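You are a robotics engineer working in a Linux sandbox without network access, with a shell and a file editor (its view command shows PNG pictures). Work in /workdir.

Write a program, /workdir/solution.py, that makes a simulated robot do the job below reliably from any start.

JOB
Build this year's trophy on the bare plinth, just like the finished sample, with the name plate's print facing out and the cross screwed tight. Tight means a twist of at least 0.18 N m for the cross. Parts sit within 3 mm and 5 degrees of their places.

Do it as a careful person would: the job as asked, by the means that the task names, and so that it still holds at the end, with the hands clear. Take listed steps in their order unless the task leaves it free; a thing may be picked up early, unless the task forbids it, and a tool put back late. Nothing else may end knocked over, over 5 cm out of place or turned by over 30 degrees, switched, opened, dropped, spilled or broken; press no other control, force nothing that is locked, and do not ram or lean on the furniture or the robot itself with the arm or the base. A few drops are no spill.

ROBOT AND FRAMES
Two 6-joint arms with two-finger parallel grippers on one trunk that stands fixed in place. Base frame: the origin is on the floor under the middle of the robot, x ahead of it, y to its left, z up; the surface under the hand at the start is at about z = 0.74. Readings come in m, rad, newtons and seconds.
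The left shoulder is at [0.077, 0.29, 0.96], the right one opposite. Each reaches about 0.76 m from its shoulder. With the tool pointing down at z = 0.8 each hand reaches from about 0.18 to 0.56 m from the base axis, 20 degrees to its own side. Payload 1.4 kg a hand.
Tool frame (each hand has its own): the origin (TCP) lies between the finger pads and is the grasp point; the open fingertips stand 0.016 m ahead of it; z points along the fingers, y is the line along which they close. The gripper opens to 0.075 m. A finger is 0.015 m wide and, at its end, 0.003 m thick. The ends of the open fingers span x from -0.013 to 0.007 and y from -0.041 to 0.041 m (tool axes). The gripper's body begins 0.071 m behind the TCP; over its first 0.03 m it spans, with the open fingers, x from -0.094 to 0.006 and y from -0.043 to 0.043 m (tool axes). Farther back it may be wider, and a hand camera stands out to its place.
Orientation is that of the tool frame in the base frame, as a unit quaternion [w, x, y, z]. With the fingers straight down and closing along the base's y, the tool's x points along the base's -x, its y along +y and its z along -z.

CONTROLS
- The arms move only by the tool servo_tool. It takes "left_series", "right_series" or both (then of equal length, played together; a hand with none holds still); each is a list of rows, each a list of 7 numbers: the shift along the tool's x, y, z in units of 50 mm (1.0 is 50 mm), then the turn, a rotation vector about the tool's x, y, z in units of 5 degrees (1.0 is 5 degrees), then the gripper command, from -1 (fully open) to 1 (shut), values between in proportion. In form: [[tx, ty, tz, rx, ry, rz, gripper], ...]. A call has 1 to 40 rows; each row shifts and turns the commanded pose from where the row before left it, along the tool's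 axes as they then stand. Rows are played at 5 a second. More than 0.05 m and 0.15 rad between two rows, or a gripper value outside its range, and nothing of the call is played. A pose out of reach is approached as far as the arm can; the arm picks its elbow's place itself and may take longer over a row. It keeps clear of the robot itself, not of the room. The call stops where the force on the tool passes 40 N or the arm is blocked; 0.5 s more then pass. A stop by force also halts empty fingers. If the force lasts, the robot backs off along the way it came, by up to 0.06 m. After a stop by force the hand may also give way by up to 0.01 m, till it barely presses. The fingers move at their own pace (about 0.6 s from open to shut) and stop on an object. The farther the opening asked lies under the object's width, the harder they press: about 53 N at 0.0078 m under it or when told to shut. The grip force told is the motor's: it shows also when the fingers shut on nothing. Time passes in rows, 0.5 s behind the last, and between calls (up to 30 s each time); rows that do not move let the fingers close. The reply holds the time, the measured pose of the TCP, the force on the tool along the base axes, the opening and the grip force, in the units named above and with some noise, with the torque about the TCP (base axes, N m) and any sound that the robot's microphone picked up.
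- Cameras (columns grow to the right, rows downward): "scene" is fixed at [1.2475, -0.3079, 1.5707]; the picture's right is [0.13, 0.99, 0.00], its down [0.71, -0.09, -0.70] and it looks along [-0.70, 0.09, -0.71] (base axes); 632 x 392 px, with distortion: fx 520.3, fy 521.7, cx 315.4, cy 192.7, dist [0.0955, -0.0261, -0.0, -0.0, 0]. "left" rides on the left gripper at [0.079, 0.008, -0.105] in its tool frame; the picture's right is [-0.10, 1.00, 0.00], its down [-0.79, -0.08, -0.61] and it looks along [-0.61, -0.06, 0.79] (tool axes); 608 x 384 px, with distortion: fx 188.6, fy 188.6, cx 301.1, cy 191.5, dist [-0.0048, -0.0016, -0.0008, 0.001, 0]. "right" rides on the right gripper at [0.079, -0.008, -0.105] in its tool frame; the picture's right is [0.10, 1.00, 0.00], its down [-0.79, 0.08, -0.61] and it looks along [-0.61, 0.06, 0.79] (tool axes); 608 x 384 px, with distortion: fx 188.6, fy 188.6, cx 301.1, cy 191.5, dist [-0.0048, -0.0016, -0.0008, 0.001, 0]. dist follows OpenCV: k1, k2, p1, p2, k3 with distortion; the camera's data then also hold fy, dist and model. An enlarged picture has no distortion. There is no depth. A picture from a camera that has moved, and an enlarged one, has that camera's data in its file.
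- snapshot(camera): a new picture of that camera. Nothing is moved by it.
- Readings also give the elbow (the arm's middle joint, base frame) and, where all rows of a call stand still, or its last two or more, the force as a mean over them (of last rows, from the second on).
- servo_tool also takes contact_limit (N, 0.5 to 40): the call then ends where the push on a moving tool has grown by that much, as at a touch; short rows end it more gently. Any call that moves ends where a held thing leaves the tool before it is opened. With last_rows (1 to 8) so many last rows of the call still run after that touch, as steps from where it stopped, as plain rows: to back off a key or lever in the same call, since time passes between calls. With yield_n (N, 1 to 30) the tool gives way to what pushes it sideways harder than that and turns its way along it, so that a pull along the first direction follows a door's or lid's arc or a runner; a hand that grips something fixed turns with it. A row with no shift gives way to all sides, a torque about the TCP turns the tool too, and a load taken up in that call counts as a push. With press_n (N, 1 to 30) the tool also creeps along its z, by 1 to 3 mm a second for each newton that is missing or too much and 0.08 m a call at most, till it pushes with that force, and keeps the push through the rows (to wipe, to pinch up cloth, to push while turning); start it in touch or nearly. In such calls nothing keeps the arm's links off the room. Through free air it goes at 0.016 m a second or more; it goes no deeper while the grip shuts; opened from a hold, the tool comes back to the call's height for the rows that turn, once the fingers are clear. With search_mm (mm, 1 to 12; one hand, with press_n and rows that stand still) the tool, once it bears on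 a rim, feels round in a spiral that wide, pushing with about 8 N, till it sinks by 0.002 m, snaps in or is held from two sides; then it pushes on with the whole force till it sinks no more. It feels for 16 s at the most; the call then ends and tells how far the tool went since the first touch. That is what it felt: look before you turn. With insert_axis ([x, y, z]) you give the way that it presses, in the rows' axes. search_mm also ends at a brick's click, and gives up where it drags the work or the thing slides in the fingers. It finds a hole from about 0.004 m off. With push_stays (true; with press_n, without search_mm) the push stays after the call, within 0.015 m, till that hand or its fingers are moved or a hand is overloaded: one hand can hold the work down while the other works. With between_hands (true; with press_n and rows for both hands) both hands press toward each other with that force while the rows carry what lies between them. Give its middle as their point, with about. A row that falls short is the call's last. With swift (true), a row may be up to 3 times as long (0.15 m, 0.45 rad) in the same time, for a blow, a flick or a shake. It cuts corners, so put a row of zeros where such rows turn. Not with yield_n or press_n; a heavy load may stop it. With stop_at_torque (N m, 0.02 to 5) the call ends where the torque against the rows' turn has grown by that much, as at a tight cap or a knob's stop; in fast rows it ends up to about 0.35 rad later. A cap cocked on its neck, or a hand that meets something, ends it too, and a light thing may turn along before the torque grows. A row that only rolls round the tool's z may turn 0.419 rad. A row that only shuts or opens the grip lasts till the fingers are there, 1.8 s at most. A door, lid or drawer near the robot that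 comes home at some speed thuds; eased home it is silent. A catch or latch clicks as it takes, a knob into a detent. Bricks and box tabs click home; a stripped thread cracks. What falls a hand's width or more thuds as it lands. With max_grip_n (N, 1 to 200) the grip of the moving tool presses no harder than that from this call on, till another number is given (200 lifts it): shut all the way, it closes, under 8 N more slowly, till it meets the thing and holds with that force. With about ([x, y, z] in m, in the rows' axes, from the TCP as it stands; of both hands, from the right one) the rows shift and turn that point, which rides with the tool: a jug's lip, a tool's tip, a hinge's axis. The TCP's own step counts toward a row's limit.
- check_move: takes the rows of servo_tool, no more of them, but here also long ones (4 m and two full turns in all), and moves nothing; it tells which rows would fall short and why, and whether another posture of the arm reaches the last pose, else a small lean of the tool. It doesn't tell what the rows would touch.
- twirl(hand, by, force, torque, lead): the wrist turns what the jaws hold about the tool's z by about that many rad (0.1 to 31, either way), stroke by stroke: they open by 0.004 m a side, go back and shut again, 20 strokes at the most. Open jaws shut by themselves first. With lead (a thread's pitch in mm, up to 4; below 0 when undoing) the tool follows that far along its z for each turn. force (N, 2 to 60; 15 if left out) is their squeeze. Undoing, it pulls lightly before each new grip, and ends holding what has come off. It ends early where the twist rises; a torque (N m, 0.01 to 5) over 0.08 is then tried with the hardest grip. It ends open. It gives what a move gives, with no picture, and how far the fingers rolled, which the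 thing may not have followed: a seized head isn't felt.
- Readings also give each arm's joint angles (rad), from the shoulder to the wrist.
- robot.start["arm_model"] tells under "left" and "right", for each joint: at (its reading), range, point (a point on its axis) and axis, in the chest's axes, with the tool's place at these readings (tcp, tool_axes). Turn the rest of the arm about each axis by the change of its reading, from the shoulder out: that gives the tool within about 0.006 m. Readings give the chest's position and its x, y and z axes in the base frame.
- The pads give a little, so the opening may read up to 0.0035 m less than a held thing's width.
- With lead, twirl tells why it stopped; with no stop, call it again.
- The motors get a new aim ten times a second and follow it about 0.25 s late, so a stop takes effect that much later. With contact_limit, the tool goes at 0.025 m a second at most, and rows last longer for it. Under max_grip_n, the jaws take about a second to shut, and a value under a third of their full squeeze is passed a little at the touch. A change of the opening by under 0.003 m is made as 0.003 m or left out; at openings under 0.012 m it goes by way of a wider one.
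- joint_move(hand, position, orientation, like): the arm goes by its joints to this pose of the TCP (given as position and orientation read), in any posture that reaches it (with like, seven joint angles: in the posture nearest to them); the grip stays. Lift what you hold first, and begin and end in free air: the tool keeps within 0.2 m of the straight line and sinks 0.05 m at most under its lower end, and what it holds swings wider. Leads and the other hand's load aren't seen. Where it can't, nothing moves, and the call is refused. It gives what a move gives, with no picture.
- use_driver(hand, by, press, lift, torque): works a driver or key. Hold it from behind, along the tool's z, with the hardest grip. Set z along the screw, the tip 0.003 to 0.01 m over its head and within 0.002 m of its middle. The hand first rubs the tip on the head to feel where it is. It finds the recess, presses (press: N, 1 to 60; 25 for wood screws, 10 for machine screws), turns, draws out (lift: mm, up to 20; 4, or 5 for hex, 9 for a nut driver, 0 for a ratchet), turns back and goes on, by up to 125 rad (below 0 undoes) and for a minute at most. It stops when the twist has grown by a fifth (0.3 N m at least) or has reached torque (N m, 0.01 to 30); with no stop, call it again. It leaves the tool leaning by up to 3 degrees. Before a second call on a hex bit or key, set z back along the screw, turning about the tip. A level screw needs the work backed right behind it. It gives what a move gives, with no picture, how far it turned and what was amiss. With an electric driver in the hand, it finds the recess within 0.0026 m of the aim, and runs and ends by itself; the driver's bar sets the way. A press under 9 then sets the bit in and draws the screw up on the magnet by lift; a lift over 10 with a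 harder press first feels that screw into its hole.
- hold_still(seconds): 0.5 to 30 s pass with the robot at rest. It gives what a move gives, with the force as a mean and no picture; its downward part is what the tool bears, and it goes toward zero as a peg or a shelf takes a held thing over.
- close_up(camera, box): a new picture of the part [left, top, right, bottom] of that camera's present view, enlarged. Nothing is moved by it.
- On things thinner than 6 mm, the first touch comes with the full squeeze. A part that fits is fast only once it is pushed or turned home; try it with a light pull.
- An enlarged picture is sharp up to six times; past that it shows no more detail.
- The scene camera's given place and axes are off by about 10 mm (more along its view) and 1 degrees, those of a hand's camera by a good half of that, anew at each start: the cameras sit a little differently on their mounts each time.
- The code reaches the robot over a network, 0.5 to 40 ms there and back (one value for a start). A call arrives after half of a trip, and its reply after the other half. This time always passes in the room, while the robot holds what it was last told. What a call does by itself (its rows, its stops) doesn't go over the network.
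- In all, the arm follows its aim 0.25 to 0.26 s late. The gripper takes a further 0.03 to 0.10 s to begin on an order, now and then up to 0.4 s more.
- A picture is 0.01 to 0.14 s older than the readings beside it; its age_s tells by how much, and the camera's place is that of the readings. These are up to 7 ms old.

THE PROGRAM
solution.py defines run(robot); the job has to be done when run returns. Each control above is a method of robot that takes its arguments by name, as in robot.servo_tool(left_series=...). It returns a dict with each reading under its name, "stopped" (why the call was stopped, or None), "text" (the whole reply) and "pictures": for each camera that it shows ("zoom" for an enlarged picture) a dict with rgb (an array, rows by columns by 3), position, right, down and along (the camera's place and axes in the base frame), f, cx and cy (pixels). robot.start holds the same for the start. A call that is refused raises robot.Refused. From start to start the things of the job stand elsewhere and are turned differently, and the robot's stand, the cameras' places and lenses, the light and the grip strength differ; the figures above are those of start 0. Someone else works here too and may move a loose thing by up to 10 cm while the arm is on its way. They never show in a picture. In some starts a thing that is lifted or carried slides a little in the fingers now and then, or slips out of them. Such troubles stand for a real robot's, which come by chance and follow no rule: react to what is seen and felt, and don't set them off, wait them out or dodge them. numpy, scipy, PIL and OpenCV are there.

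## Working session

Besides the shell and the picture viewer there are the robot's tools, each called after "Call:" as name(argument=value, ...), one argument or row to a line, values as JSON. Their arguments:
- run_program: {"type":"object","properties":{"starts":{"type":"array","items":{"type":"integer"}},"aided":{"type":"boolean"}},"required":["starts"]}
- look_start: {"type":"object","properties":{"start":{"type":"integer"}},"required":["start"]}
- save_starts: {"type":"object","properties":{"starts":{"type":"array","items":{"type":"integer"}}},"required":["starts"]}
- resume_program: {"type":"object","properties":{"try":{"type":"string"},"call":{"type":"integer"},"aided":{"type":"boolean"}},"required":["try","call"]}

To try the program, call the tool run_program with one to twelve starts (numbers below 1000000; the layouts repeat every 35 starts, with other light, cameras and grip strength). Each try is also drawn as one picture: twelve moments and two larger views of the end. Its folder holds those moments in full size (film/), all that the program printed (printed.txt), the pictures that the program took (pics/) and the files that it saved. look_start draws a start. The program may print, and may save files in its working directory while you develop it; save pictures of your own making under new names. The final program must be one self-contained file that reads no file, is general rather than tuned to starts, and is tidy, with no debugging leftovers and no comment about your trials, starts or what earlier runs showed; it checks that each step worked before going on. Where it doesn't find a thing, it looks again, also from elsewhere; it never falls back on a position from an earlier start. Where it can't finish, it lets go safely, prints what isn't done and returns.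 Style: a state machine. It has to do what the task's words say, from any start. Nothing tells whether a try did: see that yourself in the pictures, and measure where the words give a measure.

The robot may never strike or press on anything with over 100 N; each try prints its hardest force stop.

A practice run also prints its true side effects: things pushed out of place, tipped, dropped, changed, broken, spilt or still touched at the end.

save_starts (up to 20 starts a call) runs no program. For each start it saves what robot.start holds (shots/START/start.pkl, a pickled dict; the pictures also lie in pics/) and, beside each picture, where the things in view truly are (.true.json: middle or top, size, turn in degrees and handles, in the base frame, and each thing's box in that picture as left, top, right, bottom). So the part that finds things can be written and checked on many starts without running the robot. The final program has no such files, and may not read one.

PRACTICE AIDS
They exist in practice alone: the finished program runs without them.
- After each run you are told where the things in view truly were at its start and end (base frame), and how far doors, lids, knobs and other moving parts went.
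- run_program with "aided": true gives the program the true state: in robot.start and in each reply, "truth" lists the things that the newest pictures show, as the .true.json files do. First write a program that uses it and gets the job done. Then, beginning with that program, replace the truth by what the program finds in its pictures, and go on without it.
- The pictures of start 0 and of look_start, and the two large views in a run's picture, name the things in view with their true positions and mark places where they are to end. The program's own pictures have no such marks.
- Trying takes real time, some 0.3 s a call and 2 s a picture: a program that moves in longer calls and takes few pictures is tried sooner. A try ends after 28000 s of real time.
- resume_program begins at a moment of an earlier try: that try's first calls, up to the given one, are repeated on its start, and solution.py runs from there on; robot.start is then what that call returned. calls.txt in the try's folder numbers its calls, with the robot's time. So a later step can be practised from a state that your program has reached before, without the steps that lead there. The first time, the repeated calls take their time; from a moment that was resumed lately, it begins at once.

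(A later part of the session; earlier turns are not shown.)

```bash
cd /workdir && cat dev/e_arm.py
```

```text
# ---------------------------------------------------------------- one arm

SHELF = prism(0.045, 0, 0.85, 0.255, 0.86)      # the robot's own, on which both arms stand
OWN_BODY = [SHELF, prism(-0.01, 0, 2.0, radius=0.04),
            prism(0.06, 0.3, 1.0, radius=0.05), prism(0.06, -0.3, 1.0, radius=0.05)]
ARMS_DISAGREE = 0.015       # how far the two arms' notions of one place may differ
DEAD_BAND = np.array([5, 5, 14, 15, 11, 11]) * 0.001        # how far each motor trails its aim, by friction
LOADED_BAND = np.array([0, 1.9, 0, 0, 0, 0]) * 0.001        # more of that for each N m on the shoulder
SAG = np.array([0, 0, -6, 1, 0, 0]) * 0.001                 # how far the aim has to lead against gravity
PLAY = np.array([3.3, 1.5, 0.6, 0.4, 2.3, 1.2]) * 0.001     # how far each link trails its motor
STIFFNESS = np.array([80.0, 80, 80, 10, 10, 10])            # N m for each radian between aim and motor
MOST_GIVE = 0.17                                            # a motor that trails its aim by much more counts as blocked
SCATTER = np.array([1.5, 2.5, 2, 2, 1.2, 1.5]) * 0.001      # how unsure the size of a small step is
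JOINT_SETS = np.arange(1, 64)[:, None] >> np.arange(6) & 1


class Trouble(Exception):
    """A step did not work; the state machine decides how to go on."""


def camera_pose(picture):
    axes = np.c_[picture["right"], picture["down"], picture["along"]]
    return pose(Rotation.from_matrix(axes).as_matrix(), picture["position"])


def gauge_of(tolerances, yaw=0.02, way=UP):
    """Turns a miss in place and turn into multiples of its tolerances; sideways misses count from a line that way."""
    gauge = np.eye(6)
    gauge[:2, 2] = -way[:2] / way[2]
    return gauge / np.r_[tolerances, 0.02, 0.02, yaw][:, None]


def unhidden(eyes, points, centres, radii):
    """For each eye and its point: does the sight line pass clear of the spheres?"""
    lines = points - eyes
    lengths = np.sum(lines ** 2, 1)[:, None]
    along = lines @ centres.T - np.sum(lines * eyes, 1)[:, None]
    away = np.sum(centres ** 2, 1) - 2 * eyes @ centres.T + np.sum(eyes ** 2, 1)[:, None]
    shares = np.clip(along / lengths, 0, 1)
    return np.all(away - 2 * shares * along + shares ** 2 * lengths > (radii + 0.004) ** 2, axis=1)


def unblocked(eyes, points, obstacles, margin=0.0):
    """For each eye and its point: does the sight line pass clear of the obstacles?"""
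    shares = np.linspace(0.03, 0.9, 30)[:, None, None] ** 1.5
    return distances(obstacles, points + shares * (eyes - points)).min(0) > margin


class Arm:
    """Moves one arm through postures and takes pictures with its camera.

    Postures are true joint angles; motors and aim are angles as the robot reads and commands them.
    """

    def __init__(self, robot, side):
        start = robot.start
        self.robot, self.side = robot, side
        self.linkage, self.as_read = (Linkage(start["arm_model"][side], np.array(start["chest position"])) for _ in range(2))
        self.offsets = np.zeros(6)      # true angles less read angles, without load
        self.flex = np.zeros(6)         # more of that for each N m on a joint
        self.links = np.array(start[side + "_joint angles"])[MOVING]
        self.read(start)
        self.aim = self.motors.copy()
        self.grip = -1.0
        self.weight = 0.0               # of what it holds
        self.load = self.other = None
        picture = start["pictures"][side]
        self.lens = picture["f"], np.array([picture["cx"], picture["cy"]]), np.array(picture["rgb"].shape[1::-1])
        self.mount = inverse(self.as_read.forward(self.motors)) @ camera_pose(picture)
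        self.table_colour = None

    def read(self, reply):
        """Takes in a reply. The finely read TCP sharpens the coarsely read joint angles."""
        motors = np.array(reply[self.side + "_joint angles"])[MOVING]
        slopes = self.as_read.jacobian(motors)[:3]
        miss = reply[self.side + "_position"] - self.as_read.forward(motors)[:3, 3]
        self.motors = motors + slopes.T @ np.linalg.solve(slopes @ slopes.T + 0.01 * np.eye(3), miss)
        self.links = np.clip(self.links, self.motors - PLAY, self.motors + PLAY)
        self.opening = reply[self.side + "_gripper_width"]
        self.force = np.array(reply[self.side + "_contact_force"])
        self.twist = reply[self.side + "_ft_torque"][2]
        self.reply = reply

    def bent(self, links):
        """The true posture for the links' read angles."""
        return links + self.offsets + self.flex * self.linkage.weight_torques(links + self.offsets)

    @property
    def joints(self):
        return self.bent(self.links)

    @property
    def tool(self):
        return self.linkage.forward(self.joints)

    @property
    def camera(self):
        return self.tool @ self.mount

    def sag(self, postures):
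        """How far the aim has to lead against gravity."""
        return SAG - self.linkage.weight_torques(postures, self.weight) / STIFFNESS

    def band(self, postures):
        """How far the aim has to lead against friction and play."""
        return DEAD_BAND + PLAY + LOADED_BAND * np.abs(self.linkage.weight_torques(postures))

    @property
    def easy_aim(self):
        """The aim under which no joint creeps on."""
        return self.links + self.sag(self.joints)

    def posture(self, tools):
        return self.linkage.backward(tools)

    def play(self, aims, **options):
        """Plays one row for each aim, more for a long step. Returns why the robot stopped short, or None."""
        chain = [self.aim]
        for aim in aims:
            step = inverse(self.as_read.forward(chain[-1])) @ self.as_read.forward(aim)
            count = 1 + int(max(np.linalg.norm(step[:3, 3]) / 0.047, np.linalg.norm(turn_vector(step[:3, :3])) / 0.143))
            chain += list(np.linspace(chain[-1], aim, count + 1)[1:])
        for first in range(0, len(chain) - 1, 40):
            tools = self.as_read.forward(chain[first:first + 41])
            steps = [inverse(a) @ b for a, b in zip(tools, tools[1:])]
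            rows = [[*(step[:3, 3] / 0.05), *(turn_vector(step[:3, :3]) / (5 * DEG)), self.grip] for step in steps]
            reply = self.robot.servo_tool(**{self.side + "_series": np.array(rows).tolist()}, **options)
            self.read(reply)
            self.aim = chain[first + len(rows)]
            if reply["stopped"] or "commanded pose is now" in reply["text"]:
                self.aim = self.motors.copy()
                return reply["stopped"] or "short"
        return None

    def ease(self):
        """Sets the aim outright to where the arm is, which rows alone cannot do. For free air only."""
        aim = self.easy_aim
        tool = self.as_read.forward(aim)
        try:
            self.read(self.robot.joint_move(
                hand=self.side, position=tool[:3, 3].tolist(), like=self.reply[self.side + "_joint angles"],
                orientation=np.roll(Rotation.from_matrix(tool[:3, :3]).as_quat(), 1).tolist()))
            self.aim = aim
        except self.robot.Refused:
            self.play([aim])

    def paced(self, corners, stride):
        """Postures along a chain of postures, at most a stride apart, starting and ending gently."""
        fine = np.vstack([np.linspace(a, b, 12, endpoint=False) for a, b in zip(corners, corners[1:])] + [corners[-1]])
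        tools = self.linkage.forward(fine)
        shifts = np.linalg.norm(np.diff(tools[:, :3, 3], axis=0), axis=1)
        turns = np.linalg.norm(np.diff(tools[:, :3, :3], axis=0), axis=(1, 2)) / np.sqrt(2)
        cost = np.r_[0, np.cumsum(np.max([shifts / stride, turns / min(0.12, 5 * stride),
                                          np.abs(np.diff(fine, axis=0)).max(1) / 0.16], 0) + 1e-9)]
        count = int(np.ceil(cost[-1]))
        weights = np.ones(count) if count < 4 else np.r_[0.3, 0.7, np.ones(count - 1), 0.6, 0.3, 0.1]
        marks = np.cumsum(weights) / weights.sum() * cost[-1]
        return np.stack([np.interp(marks, cost, fine[:, k]) for k in range(6)], 1)

    def follow(self, postures, stride):
        """Goes through the postures, each motor's aim leading by its friction."""
        if np.any(self.linkage.slack(np.array(postures)) < -0.02):
            raise Trouble("the %s arm cannot reach that far" % self.side)
        start = self.joints
        path = self.paced(np.vstack([start, postures]), stride)
        bending = self.flex * (self.linkage.weight_torques(path) - self.linkage.weight_torques(start))
        reached, ways, aims = self.links, np.zeros(6), []
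        for links, band, sag in zip(self.links + path - start - bending, self.band(path), self.sag(path)):
            moves = np.abs(links - reached) > 0.001
            ways = np.where(moves, np.sign(links - reached), ways)
            reached = np.where(moves, links, reached)
            aims.append(reached + ways * band + sag)
        self.links = np.where(ways, reached - ways, self.links)
        stopped = self.play(aims)
        if stopped:
            raise Trouble("the %s arm was stopped (%s)" % (self.side, stopped))

    def move(self, postures, stride=0.028, free=False):
        """Follows the postures and ends with the aims at ease, so that no joint creeps on."""
        self.follow(postures, stride)
        if free:
            self.ease()
        else:
            self.play([self.easy_aim])

    def press(self, point, force):
        """Pushes with a point of the hand, with at most that force, by aiming as far beyond it as the joints give."""
        give = self.linkage.jacobian(self.joints, apply(self.tool, point))[:3].T @ force / STIFFNESS
        give *= min(1, MOST_GIVE / np.abs(give).max())
        for share in (1.0, 0.8, 0.6, 0.45):
            aim = self.easy_aim + share * give
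            stopped = self.play([*np.linspace(self.aim, aim, 8)[1:], aim, aim])
            if not stopped and self.force @ unit(force) < -0.2 * np.linalg.norm(force):
                return
        raise Trouble("the %s hand cannot keep up its push" % self.side)

    def glide(self, tools, stride=0.012, free=False):
        """Goes straight from each tool pose to the next."""
        postures = []
        for start, end in zip([self.tool] + tools, tools):
            swing = turn_vector(start[:3, :3].T @ end[:3, :3])
            postures += [self.posture(pose(start[:3, :3] @ turn(share * swing), start[:3, 3] + share * (end - start)[:3, 3]))
                         for share in np.linspace(0.2, 1, 5)]
        self.move(postures, stride, free=free)

    def lower(self, tool, depth, obstacles):
        """Goes straight down from a tool pose, by a depth or as far as there is room."""
        postures = self.posture(np.array([shifted(tool, -each * UP) for each in np.arange(0, max(depth, MM), 0.002)]))
        free = (self.linkage.slack(postures) > 0.03) & (self.clearance(postures, obstacles) > 0.002)
        count = int(np.argmin(np.r_[free, False]))
        if count:
            note('lower',2*count,'of',depth/MM)
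            self.move(postures[:count], 0.006)

    def shoulder_lift(self, joints, point):
        """The turn of the shoulder alone, the arm's one exact move, for each metre that a point of the hand is to rise."""
        return np.eye(6)[1] / self.linkage.jacobian(joints, point)[2, 1]

    def sink(self, point, depth):
        self.move(self.joints - depth * self.shoulder_lift(self.joints, point), 0.003)

    def settle(self, goal, gauge, point):
        """Nudges single joints until a point of the hand and the hand's turn are within tolerance of the goal.

        The gauge turns a miss into multiples of its tolerance. The aim of a joint that sticks leads more each time.
        """
        ways, leads = np.zeros(6), np.zeros(6)
        for _ in range(25):
            tool, joints = self.tool, self.joints
            miss = gauge @ np.r_[apply(goal, point) - apply(tool, point), turn_vector(goal[:3, :3] @ tool[:3, :3].T)]
            if np.linalg.norm(miss[:3]) < 1 and np.linalg.norm(miss[3:]) < 1.5:
                break
            slopes = gauge @ self.linkage.jacobian(joints, apply(tool, point))
            steps = np.array([np.linalg.lstsq(slopes * used, miss, rcond=None)[0] * used for used in JOINT_SETS])
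            step = steps[np.argmin(np.sum((miss - steps @ slopes.T) ** 2, 1) + JOINT_SETS @ np.sum((slopes * SCATTER) ** 2, 0))]
            leads = np.where(np.sign(step) * ways > 0, leads + 0.0025, 0.0)
            ways, target = np.sign(step), self.easy_aim + step
            if leads.max() > 0.025 or self.linkage.slack(joints + step) < -0.02:
                raise Trouble("the %s hand is held back by something" % self.side)
            aim = target + ways * (self.band(joints) + leads)
            self.play([*np.linspace(self.aim, aim, 2 + int(np.abs(step).max() / 0.012))[1:], aim, target])
        note('settle',miss.round(1))

    def set_opening(self, opening, **options):
        self.grip = float(np.clip(1 - 2 * opening / WIDEST, -1, 1))
        self.play([self.aim] * 3, **options)

    def spheres(self, postures, opening=None):
        """The spheres that fill the arm as it is, or with an empty hand of the given opening."""
        return arm_spheres(self.linkage, postures, *((self.opening, self.load) if opening is None else (opening,)))

    def clearance(self, postures, obstacles, opening=None, alone=False):
        """Least distance of arm, hand and load to the obstacles and (unless alone) the other arm, for each posture."""
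        centres, radii = self.spheres(postures, opening)
        others = OWN_BODY[:2] + [min(OWN_BODY[2:], key=lambda body: body[1] * self.linkage.base[1])]
        gaps = distances(list(obstacles) + others, centres) - radii
        gaps[:, :-7] = np.minimum(gaps[:, :-7], distances(OWN_BODY[2:], centres[:, :-7]) - radii[:-7])
        if alone:
            return gaps.min(1)
        return np.minimum(gaps.min(1), self.apart(postures, self.other, [self.other.joints], opening))

    def apart(self, postures, other, other_postures, opening=None):
        """For each posture: the least distance to the other arm in any of its postures."""
        centres, radii = self.spheres(postures, opening)
        theirs, their_radii = other.spheres(other_postures)
        gaps = np.full(centres.shape[:2], np.inf)
        for radius in np.unique(their_radii):
            balls = theirs[:, their_radii == radius].reshape(-1, 3)
            gaps = np.minimum(gaps, cdist(centres.reshape(-1, 3), balls).min(1).reshape(gaps.shape) - radius)
        return (gaps - radii).min(1) - ARMS_DISAGREE

    def finger_covers(self):
        """The fingers in their own camera's frame."""
        return [apply(inverse(self.mount), piece) for piece in fingers(self.opening)]

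    def sees(self, postures, points, obstacles=(), opening=None, alone=False):
        """For each posture and point: is the point in the picture, hidden by no part of the robot and no obstacle?"""
        cameras = self.linkage.forward(np.atleast_2d(postures)) @ self.mount
        eyes, points = np.broadcast_arrays(cameras[:, None, :3, 3], points)
        local = (points - eyes) @ cameras[:, :3, :3]
        focal, centre, size = self.lens
        pixels = local[..., :2] / np.maximum(local[..., 2:], 0.01) * focal + centre
        seen = np.all((pixels > 10) & (pixels < size - 10), axis=2)
        shares = (SHELF[2] - points[..., 2:]) / np.maximum(eyes[..., 2:] - points[..., 2:], 1e-6)
        seen &= (shares[..., 0] < 0) | (shares[..., 0] > 1) | (distances([SHELF], points + shares * (eyes - points)) > 0.004)
        spheres = hand_spheres(self.opening if opening is None else opening)[:-7]
        seen[seen] = unhidden(0 * local[seen], local[seen], apply(inverse(self.mount), spheres[:, :3]), spheres[:, 3])
        if not alone:
            centres, radii = self.other.spheres(self.other.joints, self.other.opening)
            seen[seen] = unhidden(eyes[seen], points[seen], centres[0], radii)
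        if len(obstacles):
            seen[seen] = unblocked(eyes[seen], points[seen], obstacles)
        return seen

    def route(self, goal, obstacles, margin=0.03):
        """Postures that lead to the goal well clear of the obstacles; the margin is less only near both ends."""
        start = self.joints
        ends = self.linkage.forward(np.array([start, goal]))[:, :3, 3]
        at_ends = self.clearance([start, goal], obstacles)
        if not at_ends[1] > 0:
            raise Trouble("the %s arm has no room where it is to go" % self.side)

        def passable(a, b):
            line = np.linspace(a, b, 3 + int(np.abs(a - b).max() / 0.04))
            away = np.linalg.norm(self.linkage.forward(line)[:, None, :3, 3] - ends, axis=2)
            needed = np.minimum(margin, (at_ends - 0.003 + 0.15 * away).min(1))
            return np.all(self.clearance(line, obstacles) > needed)

        def raised(joints, by):
            return np.maximum(joints - [0, by, 0, 0, 0, 0], self.linkage.limits[:, 0] + 0.05)

        def lifted(joints, by):
            above = self.linkage.backward(shifted(self.linkage.forward(joints), by * UP))
            return above if self.linkage.slack(above) > 0.03 else raised(joints, 2 * by)

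        if passable(start, goal):
            return [goal]
        exits, entries = ([end] + [lifted(end, by) for by in (0.06, 0.13, 0.22)] + [raised(end, by) for by in (0.5, 0.8)]
                          for end in (start, goal))
        random = np.random.default_rng(0)
        for _ in range(12):
            exits = [q for q in exits if self.linkage.slack(q) > 0.02 and passable(start, q)] + [start]
            entries = [q for q in entries if self.linkage.slack(q) > 0.02 and passable(q, goal)] + [goal]
            pairs = sorted(((a, b) for a in exits for b in entries),
                           key=lambda pair: np.linalg.norm(np.diff([start, *pair, goal], axis=0), axis=1).sum())
            for a, b in pairs[:60]:
                if passable(a, b):
                    return [a, b, goal]
            exits, entries = ([raised(end, 0.4) + random.normal(0, 0.3, 6) for _ in range(10)] for end in (start, goal))
        raise Trouble("no clear way for the %s arm" % self.side)

    def go(self, goal, obstacles):
        self.move(self.route(goal, obstacles), free=True)

    def look(self, points=None, border=1.25):
        """An enlarged view that takes in the given points; without points, the widest view."""
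        local = block((-900, 900), (-900, 900), (100,)) if points is None else apply(inverse(self.camera), points)
        box = zoom_box(self.lens, local, border)
        picture = self.robot.close_up(camera=self.side, box=box)["pictures"]["zoom"]
        view = View(picture, self.camera, self.table_colour)
        self.table_colour = view.table_colour
        note(shot=(self,picture))
        return view


def zoom_box(lens, points, border):
    focal, centre, size = lens
    pixels = np.atleast_2d(points)[:, :2] / np.maximum(np.atleast_2d(points)[:, 2:], 0.01) * focal + centre
    low, high = np.clip(pixels.min(0), 0, size), np.clip(pixels.max(0), 0, size)
    half = size / 2 * np.clip(border * np.max((high - low) / size), 1 / 6, 0.98)
    middle = np.clip((low + high) / 2, half, size - half)
    return np.r_[middle - half, middle + half].tolist()
```

```bash
cd /workdir && cat dev/h_sight.py
```

```text
# ---------------------------------------------------------------- looking about

def around(obstacle, height):
    """A ring of points a little outside an obstacle."""
    return circle(np.hypot(*obstacle[3:5]) + obstacle[6] + 0.01, height, 8) + [*obstacle[:2], 0]


def well_inside(shown):
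    """The places of the grid that are shown together with their four neighbours."""
    return shown & (~shown @ (cdist(GRID, GRID) < 0.05) == 0)


class Lookout:
    """Finds out where the hands and the things truly are."""

    def __init__(self, arms, bench):
        self.arms, self.bench = arms, bench
        self.random = np.random.default_rng(1)

    def rest(self, arm, obstacles):
        posture = rest_posture(arm, self.bench.table)
        if np.abs(arm.joints - posture).max() > 0.1:
            arm.go(posture, obstacles)

    def viewpoints(self, arm, obstacles, low, high, count, towards=None):
        """Random postures that are clear of the obstacles, with the TCP between two corners."""
        places = self.random.uniform(low, high, (count, 3))
        aims = places - arm.linkage.base if towards is None else towards - places
        headings = np.arctan2(aims[:, 1], aims[:, 0]) + self.random.uniform(-0.8, 0.8, count)
        leans = self.random.uniform(*((-0.3, 0.6) if towards is None else (0, 1.1)), count)
        postures = arm.posture(np.array([pose(leaning(*angles), place) for place, *angles in zip(places, headings, leans)]))
        postures = postures[arm.linkage.slack(postures) > 0.12]
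        return postures[arm.clearance(postures, obstacles) > 0.03]

    def high_viewpoints(self, arm, count, towards=None):
        """Viewpoints on the arm's own side that are safe whatever stands on the table."""
        near, far = np.sort(np.sign(arm.linkage.base[1]) * np.array([-0.1, 0.42]))
        return self.viewpoints(arm, self.bench.unknown(), (0.2, near, self.bench.table + 0.2),
                               (0.55 if towards is not None else 0.66, far, self.bench.table + 0.38), count, towards)

    def measure_hand(self, arm, calibration):
        for variant in range(3):
            arm.go(rest_posture(arm, self.bench.table, variant), self.bench.unknown())
            view = arm.look(apply(arm.tool, block((7,), (-45, 45), (16, -20))))
            fit = fit_fingers(view, arm.opening, arm.mount)
            note('fingers',fit.support,fit.error,twist(inverse(arm.mount)@inverse(fit.frame))/MM)
            if fit.support > 0.8:
                return calibration.add_fingers(arm, fit)
        raise Trouble("the %s fingers were not found in their camera's picture" % arm.side)

    def find_plinth(self):
        """Searches for the plinth that is being built on. Returns the arm that sees it, and its fit."""
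        bench = self.bench
        for variant in (1, 2, 0):
            for arm in self.arms:
                arm.go(rest_posture(arm, bench.table, variant), bench.unknown())
                for place in dark_blocks(arm.look(), bench.table)[:3]:
                    if bench.sample is None or np.linalg.norm(place - bench.sample[:3, 3]) > 0.05:
                        fit = first_plinth_fit(arm.look(place + PLINTH_POINTS, 1.8), place, bench.built)
                        if fit:
                            return arm, fit
        raise Trouble("the plinth was not found")

    def find_plinth_again(self):
        arm, fit = self.find_plinth()
        self.bench.plinth, self.bench.plinth_lost = self.upright(arm.camera, fit.frame), False

    def calibrate(self):
        """Looks at the plinth from many postures to learn how each arm's readings are off."""
        bench, obstacles = self.bench, self.bench.unknown()
        for arm in self.arms:
            self.rest(arm, obstacles)
        calibration = Calibration(self.arms, bench.table)
        for arm in self.arms:
            self.measure_hand(arm, calibration)
        calibration.add_plinth(*self.find_plinth())
        for arm in self.arms:
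            self.rest(arm.other, obstacles)
            used, points = [arm.joints], apply(calibration.plinth, PLINTH_POINTS)
            postures = self.high_viewpoints(arm, 3000, points.mean(0))
            postures = postures[arm.sees(postures, points).all(1)]
            while calibration.agreeing(arm) < 7:
                if len(used) > 14 or not len(postures):
                    raise Trouble("the sightings of the plinth disagree")
                apart = np.linalg.norm(postures[:, None] - used, axis=2).min(1)
                used.append(postures[np.argsort(apart)[int(len(apart) * (0.5 if len(used) < 2 else 0.95))]])
                arm.go(used[-1], obstacles)
                doubt = 1 / (1 + calibration.agreeing(arm))
                view = arm.look(apply(calibration.plinth, PLINTH_POINTS), 1.25 + 0.7 * doubt)
                fit = fit_plinth(view, inverse(arm.camera) @ calibration.plinth, 0.015 * doubt, 0.04 * doubt)
                note(arm.side,fit.support,twist(inverse(calibration.plinth)@arm.camera@fit.frame)/MM)
                if fit.support > 0.85:
                    calibration.add_plinth(arm, fit)
        bench.plinth = calibration.plinth
        bench.table = bench.plinth[2, 3] - PLINTH_HEIGHT
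        note('cal',calibration.values/MM,*[np.linalg.norm(calibration.sighting_misses(a),axis=1) for a in self.arms])

    def find_sample(self, arm, view):
        bench = self.bench
        for place in dark_blocks(view, bench.table):
            if np.linalg.norm(place - bench.plinth[:3, 3]) > 0.1:
                close = arm.look(np.vstack([place + PLINTH_POINTS, place + 0.2 * UP]), 1.4)
                fit = first_plinth_fit(close, place, list(SHAPES))
                if fit:
                    return self.upright(arm.camera, fit.frame)
        return None

    def upright(self, camera, frame):
        """A plinth's pose on the table, from its pose in a camera's frame."""
        seen = camera @ frame
        return standing(*seen[:2, 3], self.bench.table + PLINTH_HEIGHT, bearing(seen[:3, 0]))

    @staticmethod
    def legible(eyes, points):
        """For each eye and point on the table: is the view near and steep enough to tell what lies there?"""
        return np.sum((points - eyes) ** 2, -1) < 0.9 * (eyes - points)[..., 2]

    def in_view(self, arm, points, obstacles):
        return arm.sees(arm.joints, points, obstacles)[0] & self.legible(arm.camera[:3, 3], points)

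    def scan(self, arm):
        """Brings the bench up to date with all that one wide picture shows. Returns the places of unexplained things."""
        bench, view, into = self.bench, arm.look(), inverse(arm.camera)
        if bench.sample is None:
            bench.sample = self.find_sample(arm, view)
        tall, eye = bench.trophies(), arm.camera[:3, 3]
        shown = self.in_view(arm, bench.grid, tall)
        columns, rows = view.project(apply(into, bench.grid[shown])).T.astype(int)
        bench.bare[shown] |= view.maps["table"][rows.clip(0, view.height - 1), columns.clip(0, view.width - 1)] > 0.8
        known, confirmed, leads = np.zeros((view.height, view.width), bool), [], []

        def zone_of(pieces, frame):
            distance = np.linalg.norm(apply(frame, pieces[0]).mean(0) - eye)
            return grown(silhouette(view, pieces, into @ frame), int(view.focal * 0.005 / distance) + 1)

        for name, frame in list(bench.loose.items()):
            shape, zone = bench.shapes[name], zone_of(bench.shapes[name].pieces, frame)
            if not self.in_view(arm, apply(frame, shape.corners), bench.things([name])).all():
                known |= zone
            elif view.maps[shape.hue][zone].sum() > 0.4 * silhouette(view, shape.pieces, into @ frame).sum():
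                known |= zone
                confirmed.append(name)
            else:
                note('gone',name)
                del bench.loose[name]
        for name in sorted(bench.fallen.difference(bench.loose, bench.built)):
            if self.look_for(arm, view, name):
                known |= zone_of(SHAPES[name].pieces, bench.loose[name])
        taken = (view.maps["yellow"] + view.maps["white"] > 0.5) & ~known
        bench.clutter = [thing for thing in bench.clutter if not self.in_view(arm, around(thing, bench.table), tall).all()
                         or taken[zone_of([around(thing, bench.table)], np.eye(4))].mean() > 0.03]
        for patch in patches(view, 12):
            place = view.on_plane(centroid(patch), bench.table + 0.008)
            rim = grown(patch, 3) & ~grown(patch, 1)
            if (known[patch].mean() < 0.3 and view.maps["table"][rim].mean() > 0.3 and self.legible(eye, place)
                    and unblocked(eye[None], place[None], tall, 0.003)[0] and not self.examine(arm, view, patch, confirmed)):
                leads.append(place)
        return leads

    def unexplained(self, view, name):
        """The patches of a thing's material that are none of the other known things."""
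        bench, material = self.bench, "white" if SHAPES[name].material == "white" else "gold"
        pieces = [apply(frame, bench.shapes[other].points) for other, frame in bench.loose.items() if other != "holder"]
        for plinth, names in ((bench.plinth, bench.built), (bench.sample, SHAPES)):
            if plinth is not None:
                pieces += [apply(plinth, piece) for piece in SLOT_RIM + [np.vstack(placed(other)) for other in names]]
        seen = [piece for piece in (apply(inverse(view.camera), piece) for piece in pieces) if piece[:, 2].min() > 0.005]
        size = round(view.focal * 0.004)
        mask = (view.maps[material] > 0.5) & view.over_table & ~grown(silhouette(view, seen, np.eye(4)), size // 2 + 1)
        return [filled(blob) for blob in blobs(grown(grown(mask, -(size // 2)), size // 2), 8 * size ** 2)]

    def look_for(self, arm, view, name):
        """Takes a close look at whatever might be a fallen thing, nearest to where it was first. True if it is found."""
        bench, eye = self.bench, arm.camera[:3, 3]
        places = [view.on_plane(centroid(patch), bench.table + 0.012) for patch in self.unexplained(view, name)]
        places = [place for place in places if self.legible(eye, place)]
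        for place in sorted(places, key=lambda place: np.linalg.norm(place - bench.last_seen.get(name, bench.plinth)[:3, 3]))[:4]:
            close = arm.look(place + block((-40, 40), (-40, 40), (-12, 20)))
            pixel = close.project(apply(inverse(arm.camera), place))
            floors = [floor[2] for floor in bench.floors(place).values()]
            for patch in sorted(self.unexplained(close, name), key=lambda patch: np.linalg.norm(centroid(patch) - pixel))[:1]:
                frame = fit_fallen(close, patch, name, floors, lambda frame: self.covers(arm, name, frame))
                if frame is not None:
                    bench.enter(name, frame)
                    return True
        return False

    def covers(self, arm, name, frame):
        """All that may hide a thing from an arm's camera."""
        fingers_seen = [apply(inverse(arm.camera) @ arm.other.tool, piece) for piece in fingers(arm.other.opening)]
        near = np.linalg.norm((arm.other.tool - frame)[:3, 3]) < 0.06
        return arm.finger_covers() + fingers_seen * int(near) + self.bench.covers(arm.camera, name, apply(frame, SHAPES[name].corners))

    def examine(self, arm, view, patch, confirmed):
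        """Takes a close look at an unexplained patch, and enters it as one of the job's things (True) or as clutter."""
        bench = self.bench
        edge = np.argwhere(grown(patch, 2) & ~grown(patch, 1))[:, ::-1]
        spread = np.array([view.on_plane(pixel, bench.table) for pixel in edge])
        middle = view.on_plane(centroid(patch), bench.table)
        if arm.sees(arm.joints, spread, bench.trophies()).mean() < 0.5 or np.ptp(spread, axis=0).max() > 0.2:
            return False
        close = arm.look(spread, 1.6)
        pixel = close.project(apply(inverse(arm.camera), middle))
        near = sorted(patches(close, 0.3 * patch.sum()), key=lambda other: np.linalg.norm(centroid(other) - pixel))
        ruled_out = {*confirmed, *bench.built, *bench.fallen, "name plate" if "name plate" in bench.fallen else "holder"}
        shapes = {name: shape for name, shape in AT_REST.items() if name not in ruled_out}
        covers = arm.finger_covers() + bench.covers(arm.camera, None, [middle + 0.03 * unit(arm.camera[:3, 3] - middle)])
        found = identify(close, near[0], bench.table, shapes, covers) if near else None
        if found:
            bench.enter(*found)
            confirmed.append(found[0])
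            return True
        if not view.contains(edge, 1).all() or view.maps["table"][edge[:, 1], edge[:, 0]].mean() < 0.55:
            return False
        sight = middle - arm.camera[:3, 3]
        depth = np.ptp(spread @ level(bearing(sight)))
        height = min(depth * -sight[2] / np.hypot(*sight[:2]), np.ptp(spread, axis=0).max())
        bench.add_clutter(footprint(spread + height * UP))
        note('clutter',footprint(spread + height * UP))
        return False

    def survey(self, wanted, hint=None):
        """Looks over the table from fresh viewpoints until the wanted things are found.

        With a hint it looks near that place first; without one it goes on until little is left unseen.
        """
        bench = self.bench
        reach = np.min([np.linalg.norm(GRID - arm.linkage.base[:2], axis=1) for arm in self.arms], 0)
        worth, doubt = 1.0 * (reach < 0.74) * (np.abs(GRID[:, 1]) < 0.62), np.full(len(GRID), 6.0)
        if hint is not None:
            worth *= 1 + 30 * (np.linalg.norm(GRID - hint[:2], axis=1) < 0.14)
        for arm in self.arms:
            self.rest(arm, bench.obstacles())
        choices = []
        for arm in self.arms:
            postures = self.high_viewpoints(arm, 2000)[:250]
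            eyes = (arm.linkage.forward(postures) @ arm.mount)[:, None, :3, 3]
            shown = self.legible(eyes, bench.grid) & arm.sees(postures, bench.grid, alone=True)
            choices += [(arm, *choice) for choice in zip(postures, well_inside(shown))]
        for _ in range(14):
            arm, posture, expected = choices.pop(int(np.argmax([worth @ choice[2] for choice in choices])))
            found = all(name in bench.loose for name in wanted)
            if found and (hint is not None or bench.sample is not None and worth @ expected < 25):
                break
            self.rest(arm.other, bench.unknown())
            arm.go(posture, bench.unknown())
            leads = self.scan(arm)
            note('survey',arm.side,arm.camera[:3,3],worth@expected,len(bench.loose),np.array(leads)[:,:2].tolist() if leads else '')
            worth *= np.where(well_inside(self.in_view(arm, bench.grid, bench.trophies())), 0.05, np.where(expected, 0.5, 1))
            for lead in leads:
                near = np.linalg.norm(GRID - lead[:2], axis=1) < 0.04
                worth[near], doubt[near] = doubt[near], doubt[near] / 3

    def sight(self, arm, name, frame, shift, tilt=0.01, border=1.5):
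        """A thing's pose as this arm now sees it, or None if it is not near the given pose; for the plate also its face."""
        shape = (self.bench.shapes if name in self.bench.loose else SHAPES)[name]
        view = arm.look(apply(frame, shape.corners + np.sign(shape.corners - shape.middle) * shift), border)
        covers = self.covers(arm, name, frame)
        fit = fit_thing(view, shape, inverse(arm.camera) @ frame, shift, tilt, covers)
        note('measure',name,fit.support,share(view,shape.material,shape.pieces,fit.frame,covers),(twist(inverse(frame)@arm.camera@fit.frame)/MM).round(1),fit=(shape.pieces,fit.frame))
        if fit.support < np.interp(share(view, shape.material, shape.pieces, fit.frame, covers), (0.15, 0.5), (0.9, 0.55)):
            return None, None
        face, flip = read_plate(view, fit.frame) if shape is PLATE else (None, np.eye(4))
        return arm.camera @ fit.frame @ flip, face

    def measure(self, *arguments):
        return self.sight(*arguments)[0]

    def read_print(self, name):
        """Looks at the faces of a fallen plate from close by, until it is clear where its print is."""
        bench, choices, faces = self.bench, [], []
        frame = bench.loose[name]
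        middle, marks = apply(frame, PLATE.middle), apply(frame, (PLATE.middle + PLATE.corners) / 2)
        for arm in self.arms:
            self.rest(arm, bench.obstacles())
        for arm in self.arms:
            postures = self.viewpoints(arm, bench.obstacles(), middle + [-0.2, -0.2, 0.06], middle + [0.1, 0.2, 0.2], 3000, middle)
            postures = postures[arm.sees(postures, marks, bench.things([name, "holder"])).all(1)]
            sights = (arm.linkage.forward(postures) @ arm.mount)[:, :3, 3] - middle
            choices += [(sight @ frame[:3, 0] / np.linalg.norm(sight) ** 1.5, arm, posture) for sight, posture in zip(sights, postures)]
        choices.sort(key=lambda choice: choice[0])
        for squareness, arm, posture in sorted(choices[:1] + choices[-1:], key=lambda choice: -abs(choice[0])):
            if "printed" not in faces and squareness * frame[2, 0] > -0.6 * abs(squareness):
                self.rest(arm.other, bench.obstacles())
                arm.go(posture, bench.obstacles())
                seen, face = self.sight(arm, name, bench.loose[name], 0.01, 0.1)
                faces.append(face)
                if seen is not None:
                    bench.enter(name, levelled(name, seen))
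        if not any(faces):
            del bench.loose[name]
            raise Trouble("the print of the name plate could not be read")

    def misplacement(self, arm, plinth, name, yaw=0.0):
        """How far a thing is from its place on the plinth, along and about its own axes; None if it is not seen there."""
        goal = arm.camera @ plinth @ goal_on_plinth(name) @ pose(turn(yaw * UP))
        seen = self.measure(arm, name, goal, 0.005 if name == "cross" else 0.003, (0.02, 0.02, 0.1))
        return None if seen is None else twist(inverse(goal) @ seen)

    def watch(self, watcher, across, postures):
        """Puts an arm where it sees the whole trophy across a heading, clear of the other arm's postures.

        Returns the plinth's pose in its camera's frame.
        """
        bench = self.bench
        tip = apply(bench.plinth, ROD_LENGTH * UP)
        points = np.vstack([apply(bench.plinth, PLINTH_POINTS), tip - 0.02 * UP, tip + circle(0.025, 0.02, 6)])
        choices = self.viewpoints(watcher, bench.obstacles(), tip + [-0.25, -0.3, -0.02], tip + [0.1, 0.3, 0.15], 6000, tip)
        choices = choices[watcher.sees(choices, points, alone=True).all(1) & watcher.sees(choices, points[:-6]).all(1)]
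        choices = choices[watcher.apart(choices, watcher.other, postures) > 0.035]
        if not len(choices):
            raise Trouble("the %s arm finds no place to watch the rod from" % watcher.side)
        sights = tip - (watcher.linkage.forward(choices) @ watcher.mount)[:, :3, 3]
        lengths = np.linalg.norm(sights, axis=1)
        behind = tip + sights * (tip[2] - bench.table) / np.maximum(-sights[:, 2:], 0.01)
        plain = (cdist(behind, bench.grid[bench.bare]) < 0.05).sum(1) > 3
        plain &= unblocked(behind, tip + 0.2 * sights, bench.things(["rod"]), 0.03)
        costs = (np.abs(np.abs(wrap(np.arctan2(sights[:, 1], sights[:, 0]) - across)) - np.pi / 2) * 3
                 + np.abs(np.arcsin(-sights[:, 2] / lengths) - 20 * DEG) * 3 + lengths * 8 - 0.9 * plain)
        note('watch',len(choices),plain[np.argmin(costs)],costs.min(),sights[np.argmin(costs)],across/DEG)
        watcher.go(choices[np.argmin(costs)], bench.obstacles())
        return self.measure_plinth(watcher)

    def face_trophy(self, arm):
        """Puts an arm in front of the trophy and the other at rest. Returns the plinth's pose in its camera's frame."""
        self.rest(arm.other, self.bench.obstacles())
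        return self.watch(arm, bearing(self.bench.plinth[:3, 1]) - 0.4 * np.sign(arm.linkage.base[1]), [arm.other.joints])

    def measure_plinth(self, arm):
        bench = self.bench
        view = arm.look(apply(bench.plinth, PLINTH_POINTS), 1.3)
        fit = fit_plinth(view, inverse(arm.camera) @ bench.plinth, 0.006, 0.015, arm.finger_covers(), bench.built)
        note('plinth',fit.support,twist(inverse(bench.plinth)@arm.camera@fit.frame)/MM,fit=(PLINTH_FACE,fit.frame))
        bench.plinth_lost = fit.support < 0.6
        if bench.plinth_lost:
            raise Trouble("the plinth is not where it was")
        return fit.frame
```

```bash
cd /workdir && cat dev/a_geo.py dev/b_shapes.py
```

```text
from collections import Counter, namedtuple
from contextlib import suppress
from enum import Enum, auto
from functools import cached_property

import cv2
import numpy as np
from scipy.optimize import least_squares
from scipy.spatial import ConvexHull
from scipy.spatial.distance import cdist
from scipy.spatial.transform import Rotation

MM = 0.001
DEG = np.pi / 180
UP = np.array([0.0, 0.0, 1.0])


# ---------------------------------------------------------------- geometry

def turn(vector):
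    """Rotation matrix of a rotation vector."""
    return cv2.Rodrigues(np.asarray(vector, float))[0]


def turn_vector(matrix):
    return Rotation.from_matrix(matrix).as_rotvec()


def pose(rotation=None, position=(0, 0, 0)):
    result = np.eye(4)
    if rotation is not None:
        result[:3, :3] = rotation
    result[:3, 3] = position
    return result


def standing(x, y, z, yaw=0.0):
    return pose(turn([0, 0, yaw]), (x, y, z))


def inverse(frame):
    return pose(frame[:3, :3].T, -frame[:3, :3].T @ frame[:3, 3])


def apply(frame, points):
    return np.asarray(points, float) @ frame[:3, :3].T + frame[:3, 3]


def shifted(frame, shift):
    moved = np.array(frame, float)
    moved[..., :3, 3] += shift
    return moved


def unit(vector):
    return np.asarray(vector, float) / np.linalg.norm(vector)


def wrap(angle):
    return (angle + np.pi) % (2 * np.pi) - np.pi


def angle_between(a, b):
    return float(np.arccos(np.clip(unit(a) @ unit(b), -1, 1)))


def bearing(vector):
    return float(np.arctan2(vector[1], vector[0]))


def level(heading):
    return np.array([np.cos(heading), np.sin(heading), 0.0])


def leaning(heading, lean):
    """Tool axes with a level closing line and the fingers leaning from straight down toward the heading."""
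    return turn([0, 0, heading]) @ turn([0, -lean, 0]) @ np.diag([-1.0, 1.0, -1.0])


def circle(radius, height, count=40):
    angles = np.arange(count) * 2 * np.pi / count
    return np.c_[radius * np.cos(angles), radius * np.sin(angles), np.full(count, height)]


def block(xs, ys, zs):
    return np.array([[x, y, z] for x in xs for y in ys for z in zs]) * MM


def lathe(profile):
    """Convex slices of a turned shape, from (radius, height) pairs in mm."""
    return [np.vstack([circle(*a), circle(*b)]) * MM for a, b in zip(profile, profile[1:]) if b[1] > a[1]]


# ---------------------------------------------------------------- the things, in mm

class Shape:
    """A thing's convex pieces in its own frame, with z along its upright axis and the origin at its foot."""

    def __init__(self, pieces, material, details=()):
        self.pieces, self.material, self.details = pieces, material, list(details)
        self.hue = "grey" if material == "white" else material      # what it shows even in deep shade
        self.points = np.vstack(pieces)
        low, high = self.points.min(0), self.points.max(0)
        self.corners = block(*np.c_[low, high] / MM)
        self.middle, self.radius, self.height = (low + high) / 2, high[0], high[2]
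        self.weight = sum(ConvexHull(piece).volume for piece in pieces) * (2600 if material == "white" else 8000) * 9.8


class TurnedPart(Shape):
    """A part with a hole for the rod. It is pinched from a height upward, where its side is straight.

    tilts: the angles from upright, in degrees, at which it may lie after a fall.
    """

    def __init__(self, material, pinch, profile, tilts=(90,)):
        super().__init__(lathe(profile), material, [circle(4.3, profile[-1][1]) * MM])
        self.pinch, self.tilts = pinch * MM, tilts
        self.belly = max(height * MM for radius, height in profile if radius * MM > self.radius - 0.0001)
        widest = max(radius for radius, height in profile if height >= pinch)
        self.width = 2 * widest * MM
        self.waist = (pinch + max(height for radius, height in profile if radius > widest - 0.1)) / 2 * MM


def ring(radius):
    return TurnedPart("brass", 2.5, [(radius - 1.4, 0), (radius, 1), (radius, 9), (radius - 1.4, 10)])


def bevelled(xs, ys, zs, by=0.45):
    inner = [(low + by, high - by) for low, high in (xs, ys, zs)]
    return np.vstack([block(xs, inner[1], inner[2]), block(inner[0], ys, inner[2]), block(inner[0], inner[1], zs)])


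STACK = {
    "round foot": TurnedPart("white", 2.5, [(27.6, 0), (29, 0.9), (29, 9), (25.5, 9.6), (25.5, 13), (24.2, 14)], (90, 180)),
    "large ring": ring(23),
    "cone": TurnedPart("white", 18, [(20, 0), (20, 3), (18.3, 7), (16.55, 11), (15.4, 15), (14.5, 19), (14.5, 26)], (103.4, 180)),
    "medium ring": ring(17),
    "stem": TurnedPart("white", 23, [(13, 0), (12.55, 3), (11.4, 9), (10.5, 15), (9.85, 21), (9.5, 27), (9.55, 34)], (95.8, 180)),
    "small ring": ring(12),
    "collar": TurnedPart("white", 3.5, [(12, 0), (18, 2.5), (18, 10.5), (12, 13)]),
    "neck": TurnedPart("brass", 5, [(8.5, 0), (8.5, 15)]),
    "crown": TurnedPart("white", 13, [(11.5, 0), (13.5, 8), (17.5, 16), (17.5, 24), (13, 28.5), (8, 31)], (69.4, 90, 135, 180)),
}
CROSS = Shape(lathe([(9, 0), (9, 10), (6.8, 11.5)]) + [bevelled((-4.85, 4.85), (-4.9, 4.9), (9, 39.85)),
                                                        bevelled((-14.85, 14.85), (-4.85, 4.85), (21.1, 30.85))], "brass")
PLATE = Shape([bevelled((-1.5, 1.5), (-35, 35), (0, 34), 0.2)], "gold")         # its print faces along -x
PLATE_TOP = bevelled((-1.5, 1.5), (-35, 35), (9, 34), 0.2)                      # what a slot leaves in view
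SHAPES = {"name plate": PLATE, **STACK, "cross": CROSS}                         # in the order of the work
HOLDER = block((-18, 18), (-45, 45), (-3, 9))
AT_REST = {**SHAPES, "name plate": Shape([HOLDER, PLATE_TOP], "yellow", [PLATE_TOP]),
           "holder": Shape([block((0, side), (-45, 45), (-3, 9)) for side in (-18, 18)], "yellow")}

# The plinth's frame: origin on its top face at the rod, x away from the slot.
PLINTH_HEIGHT, ROD_LENGTH, ROD_RADIUS, SLOT_X = 30 * MM, 169 * MM, 3.77 * MM, -60.17 * MM
PLINTH_BLOCK = [block((-73, 57), (-60, 60), (-29, 0))]
PLINTH_FACE = [np.vstack([block((-72.4, 56.4), (-59.4, 59.4), (0,)), block((-73, 57), (-60, 60), (-0.43,))])]
SLOT_RIM = [block((-64.77, -55.56), (-38.17, 38.17), (0, 0.01))]
SLOT = [block((-62.29, -58.05), (-35.9, 35.9), (0, 0.01))]
ROD = lathe([(3.77, 0), (3.77, 163)])
ROD_TIP = lathe([(3.86, 163), (3.86, 166.5), (3.1, 168.9)])
PLINTH_POINTS = block((-73, -8, 57), (-60, 0, 60), (0,))
STACK_HEIGHTS = dict(zip(STACK, np.cumsum([0.0] + [part.height for part in STACK.values()])))
SLOT_DEPTH = 9 * MM
CROSS_SEAT = 162 * MM       # height of the screwed-on cross above the plinth
THREAD_PITCH = 1.25 * MM
CROSS_TILT = 98 * DEG       # the cross lies on the rim of its foot and on its top


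def goal_on_plinth(name):
    if name == "name plate":
        return pose(None, (SLOT_X, 0, -SLOT_DEPTH))
    return pose(None, (0, 0, CROSS_SEAT if name == "cross" else STACK_HEIGHTS[name]))


def placed(name):
    """A thing's pieces in their place on the plinth."""
    return [apply(goal_on_plinth(name), piece) for piece in SHAPES[name].pieces]


def resting(shape, rotation):
    """The pose in which a turned shape touches a level plane, with its middle over the origin."""
    return pose(rotation, -np.r_[rotation[:2] @ shape.middle, np.min(shape.points @ rotation[2])])


def stable_ups(name, side):
    """The directions in a thing's own frame that may point up as it lies still, the handiest first.

    A turned part can lie with any side up, so that side is given.
    """
    if name == "name plate":
        return np.array([UP, (-1, 0, 0), (1, 0, 0)])
    tilts = (CROSS_TILT, -CROSS_TILT, 0) if name == "cross" else np.array((0, *STACK[name].tilts)) * DEG
    side = level(np.pi / 2 if name == "cross" else bearing(side))
    return np.array([np.sin(tilt) * side + np.cos(tilt) * UP for tilt in tilts])


def usual(name, frame):
    """Does a thing rest as it is laid out for the job: the cross on its face, all others upright?"""
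    return abs(frame[2, 1]) > 0.98 if name == "cross" else frame[2, 2] > 0.998


def swung(shape, rotation):
    """The change of pose that turns a shape about its middle."""
    return pose(rotation, shape.middle - rotation @ shape.middle)


def levelled(name, frame):
    """A measured pose, set exactly into a stable rest if it is nearly in one."""
    up = frame[2, :3]
    rest = max(stable_ups(name, up), key=lambda rest: rest @ up)
    return frame @ swung(SHAPES[name], turn(np.cross(rest, up))) if angle_between(rest, up) < 0.08 else frame


def lookalikes(name, frame):
    """A pose and, where it looks the same, that pose end over end: for an even part, or a plate that hides its print."""
    even = frame[2, 0] > 0.7 if name == "name plate" else name in STACK and 180 not in STACK[name].tilts and frame[2, 2] < 0.9
    return [frame, frame @ swung(SHAPES[name], turn([np.pi, 0, 0]))] if even else [frame]


def rests(name):
    """The poses in which a thing may lie at the origin of a level plane."""
    if name in STACK:
        rotations = [np.eye(3)]
    elif name == "cross":
        rotations = [turn(yaw * UP) @ turn([CROSS_TILT, 0, 0]) for yaw in np.arange(0, 360, 12) * DEG]
    else:
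        rotations = [turn(yaw * UP) for yaw in np.arange(-90, 90, 10) * DEG]
    return [resting(AT_REST[name], rotation) for rotation in rotations]


def falls(name):
    """The same for a thing that has fallen, and may be tipped over or lean on something."""
    if name == "name plate":
        angles = [(0, 0), (0, 25), (0, 50), (0, 70), (0, 90), (10, 0), (90, 0), (90, 35), (90, 60), (90, 78)]
    elif name == "cross":
        angles = [(0, 0), (CROSS_TILT / DEG, 0), (0, 75), (0, 130)]
    else:
        angles = [(tilt, 0) for tilt in (0, 20, *STACK[name].tilts)]
    return [resting(SHAPES[name], turn(yaw * UP) @ turn([0, pitch * DEG, 0]) @ turn([roll * DEG, 0, 0]))
            for roll, pitch in angles for yaw in np.arange(0, 360, 360 if name in STACK and roll % 180 == 0 else 15) * DEG]


FINGER_SECTIONS = [(16, -4.1, 2.8), (1.8, -16.8, 5.25), (-11.3, -24.6, 7.55), (-35, -38.3, 17.3), (-71, -60, 30)]


def fingers(opening):
    """Convex pieces of both fingers in the tool's frame, from sections of (z, least x, thickness)."""
    half = opening / MM / 2
    return [np.vstack([block((low, 7), (side * half, side * (half + thick)), (z,)) for z, low, thick in pair])
            for pair in zip(FINGER_SECTIONS, FINGER_SECTIONS[1:]) for side in (-1, 1)]
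```

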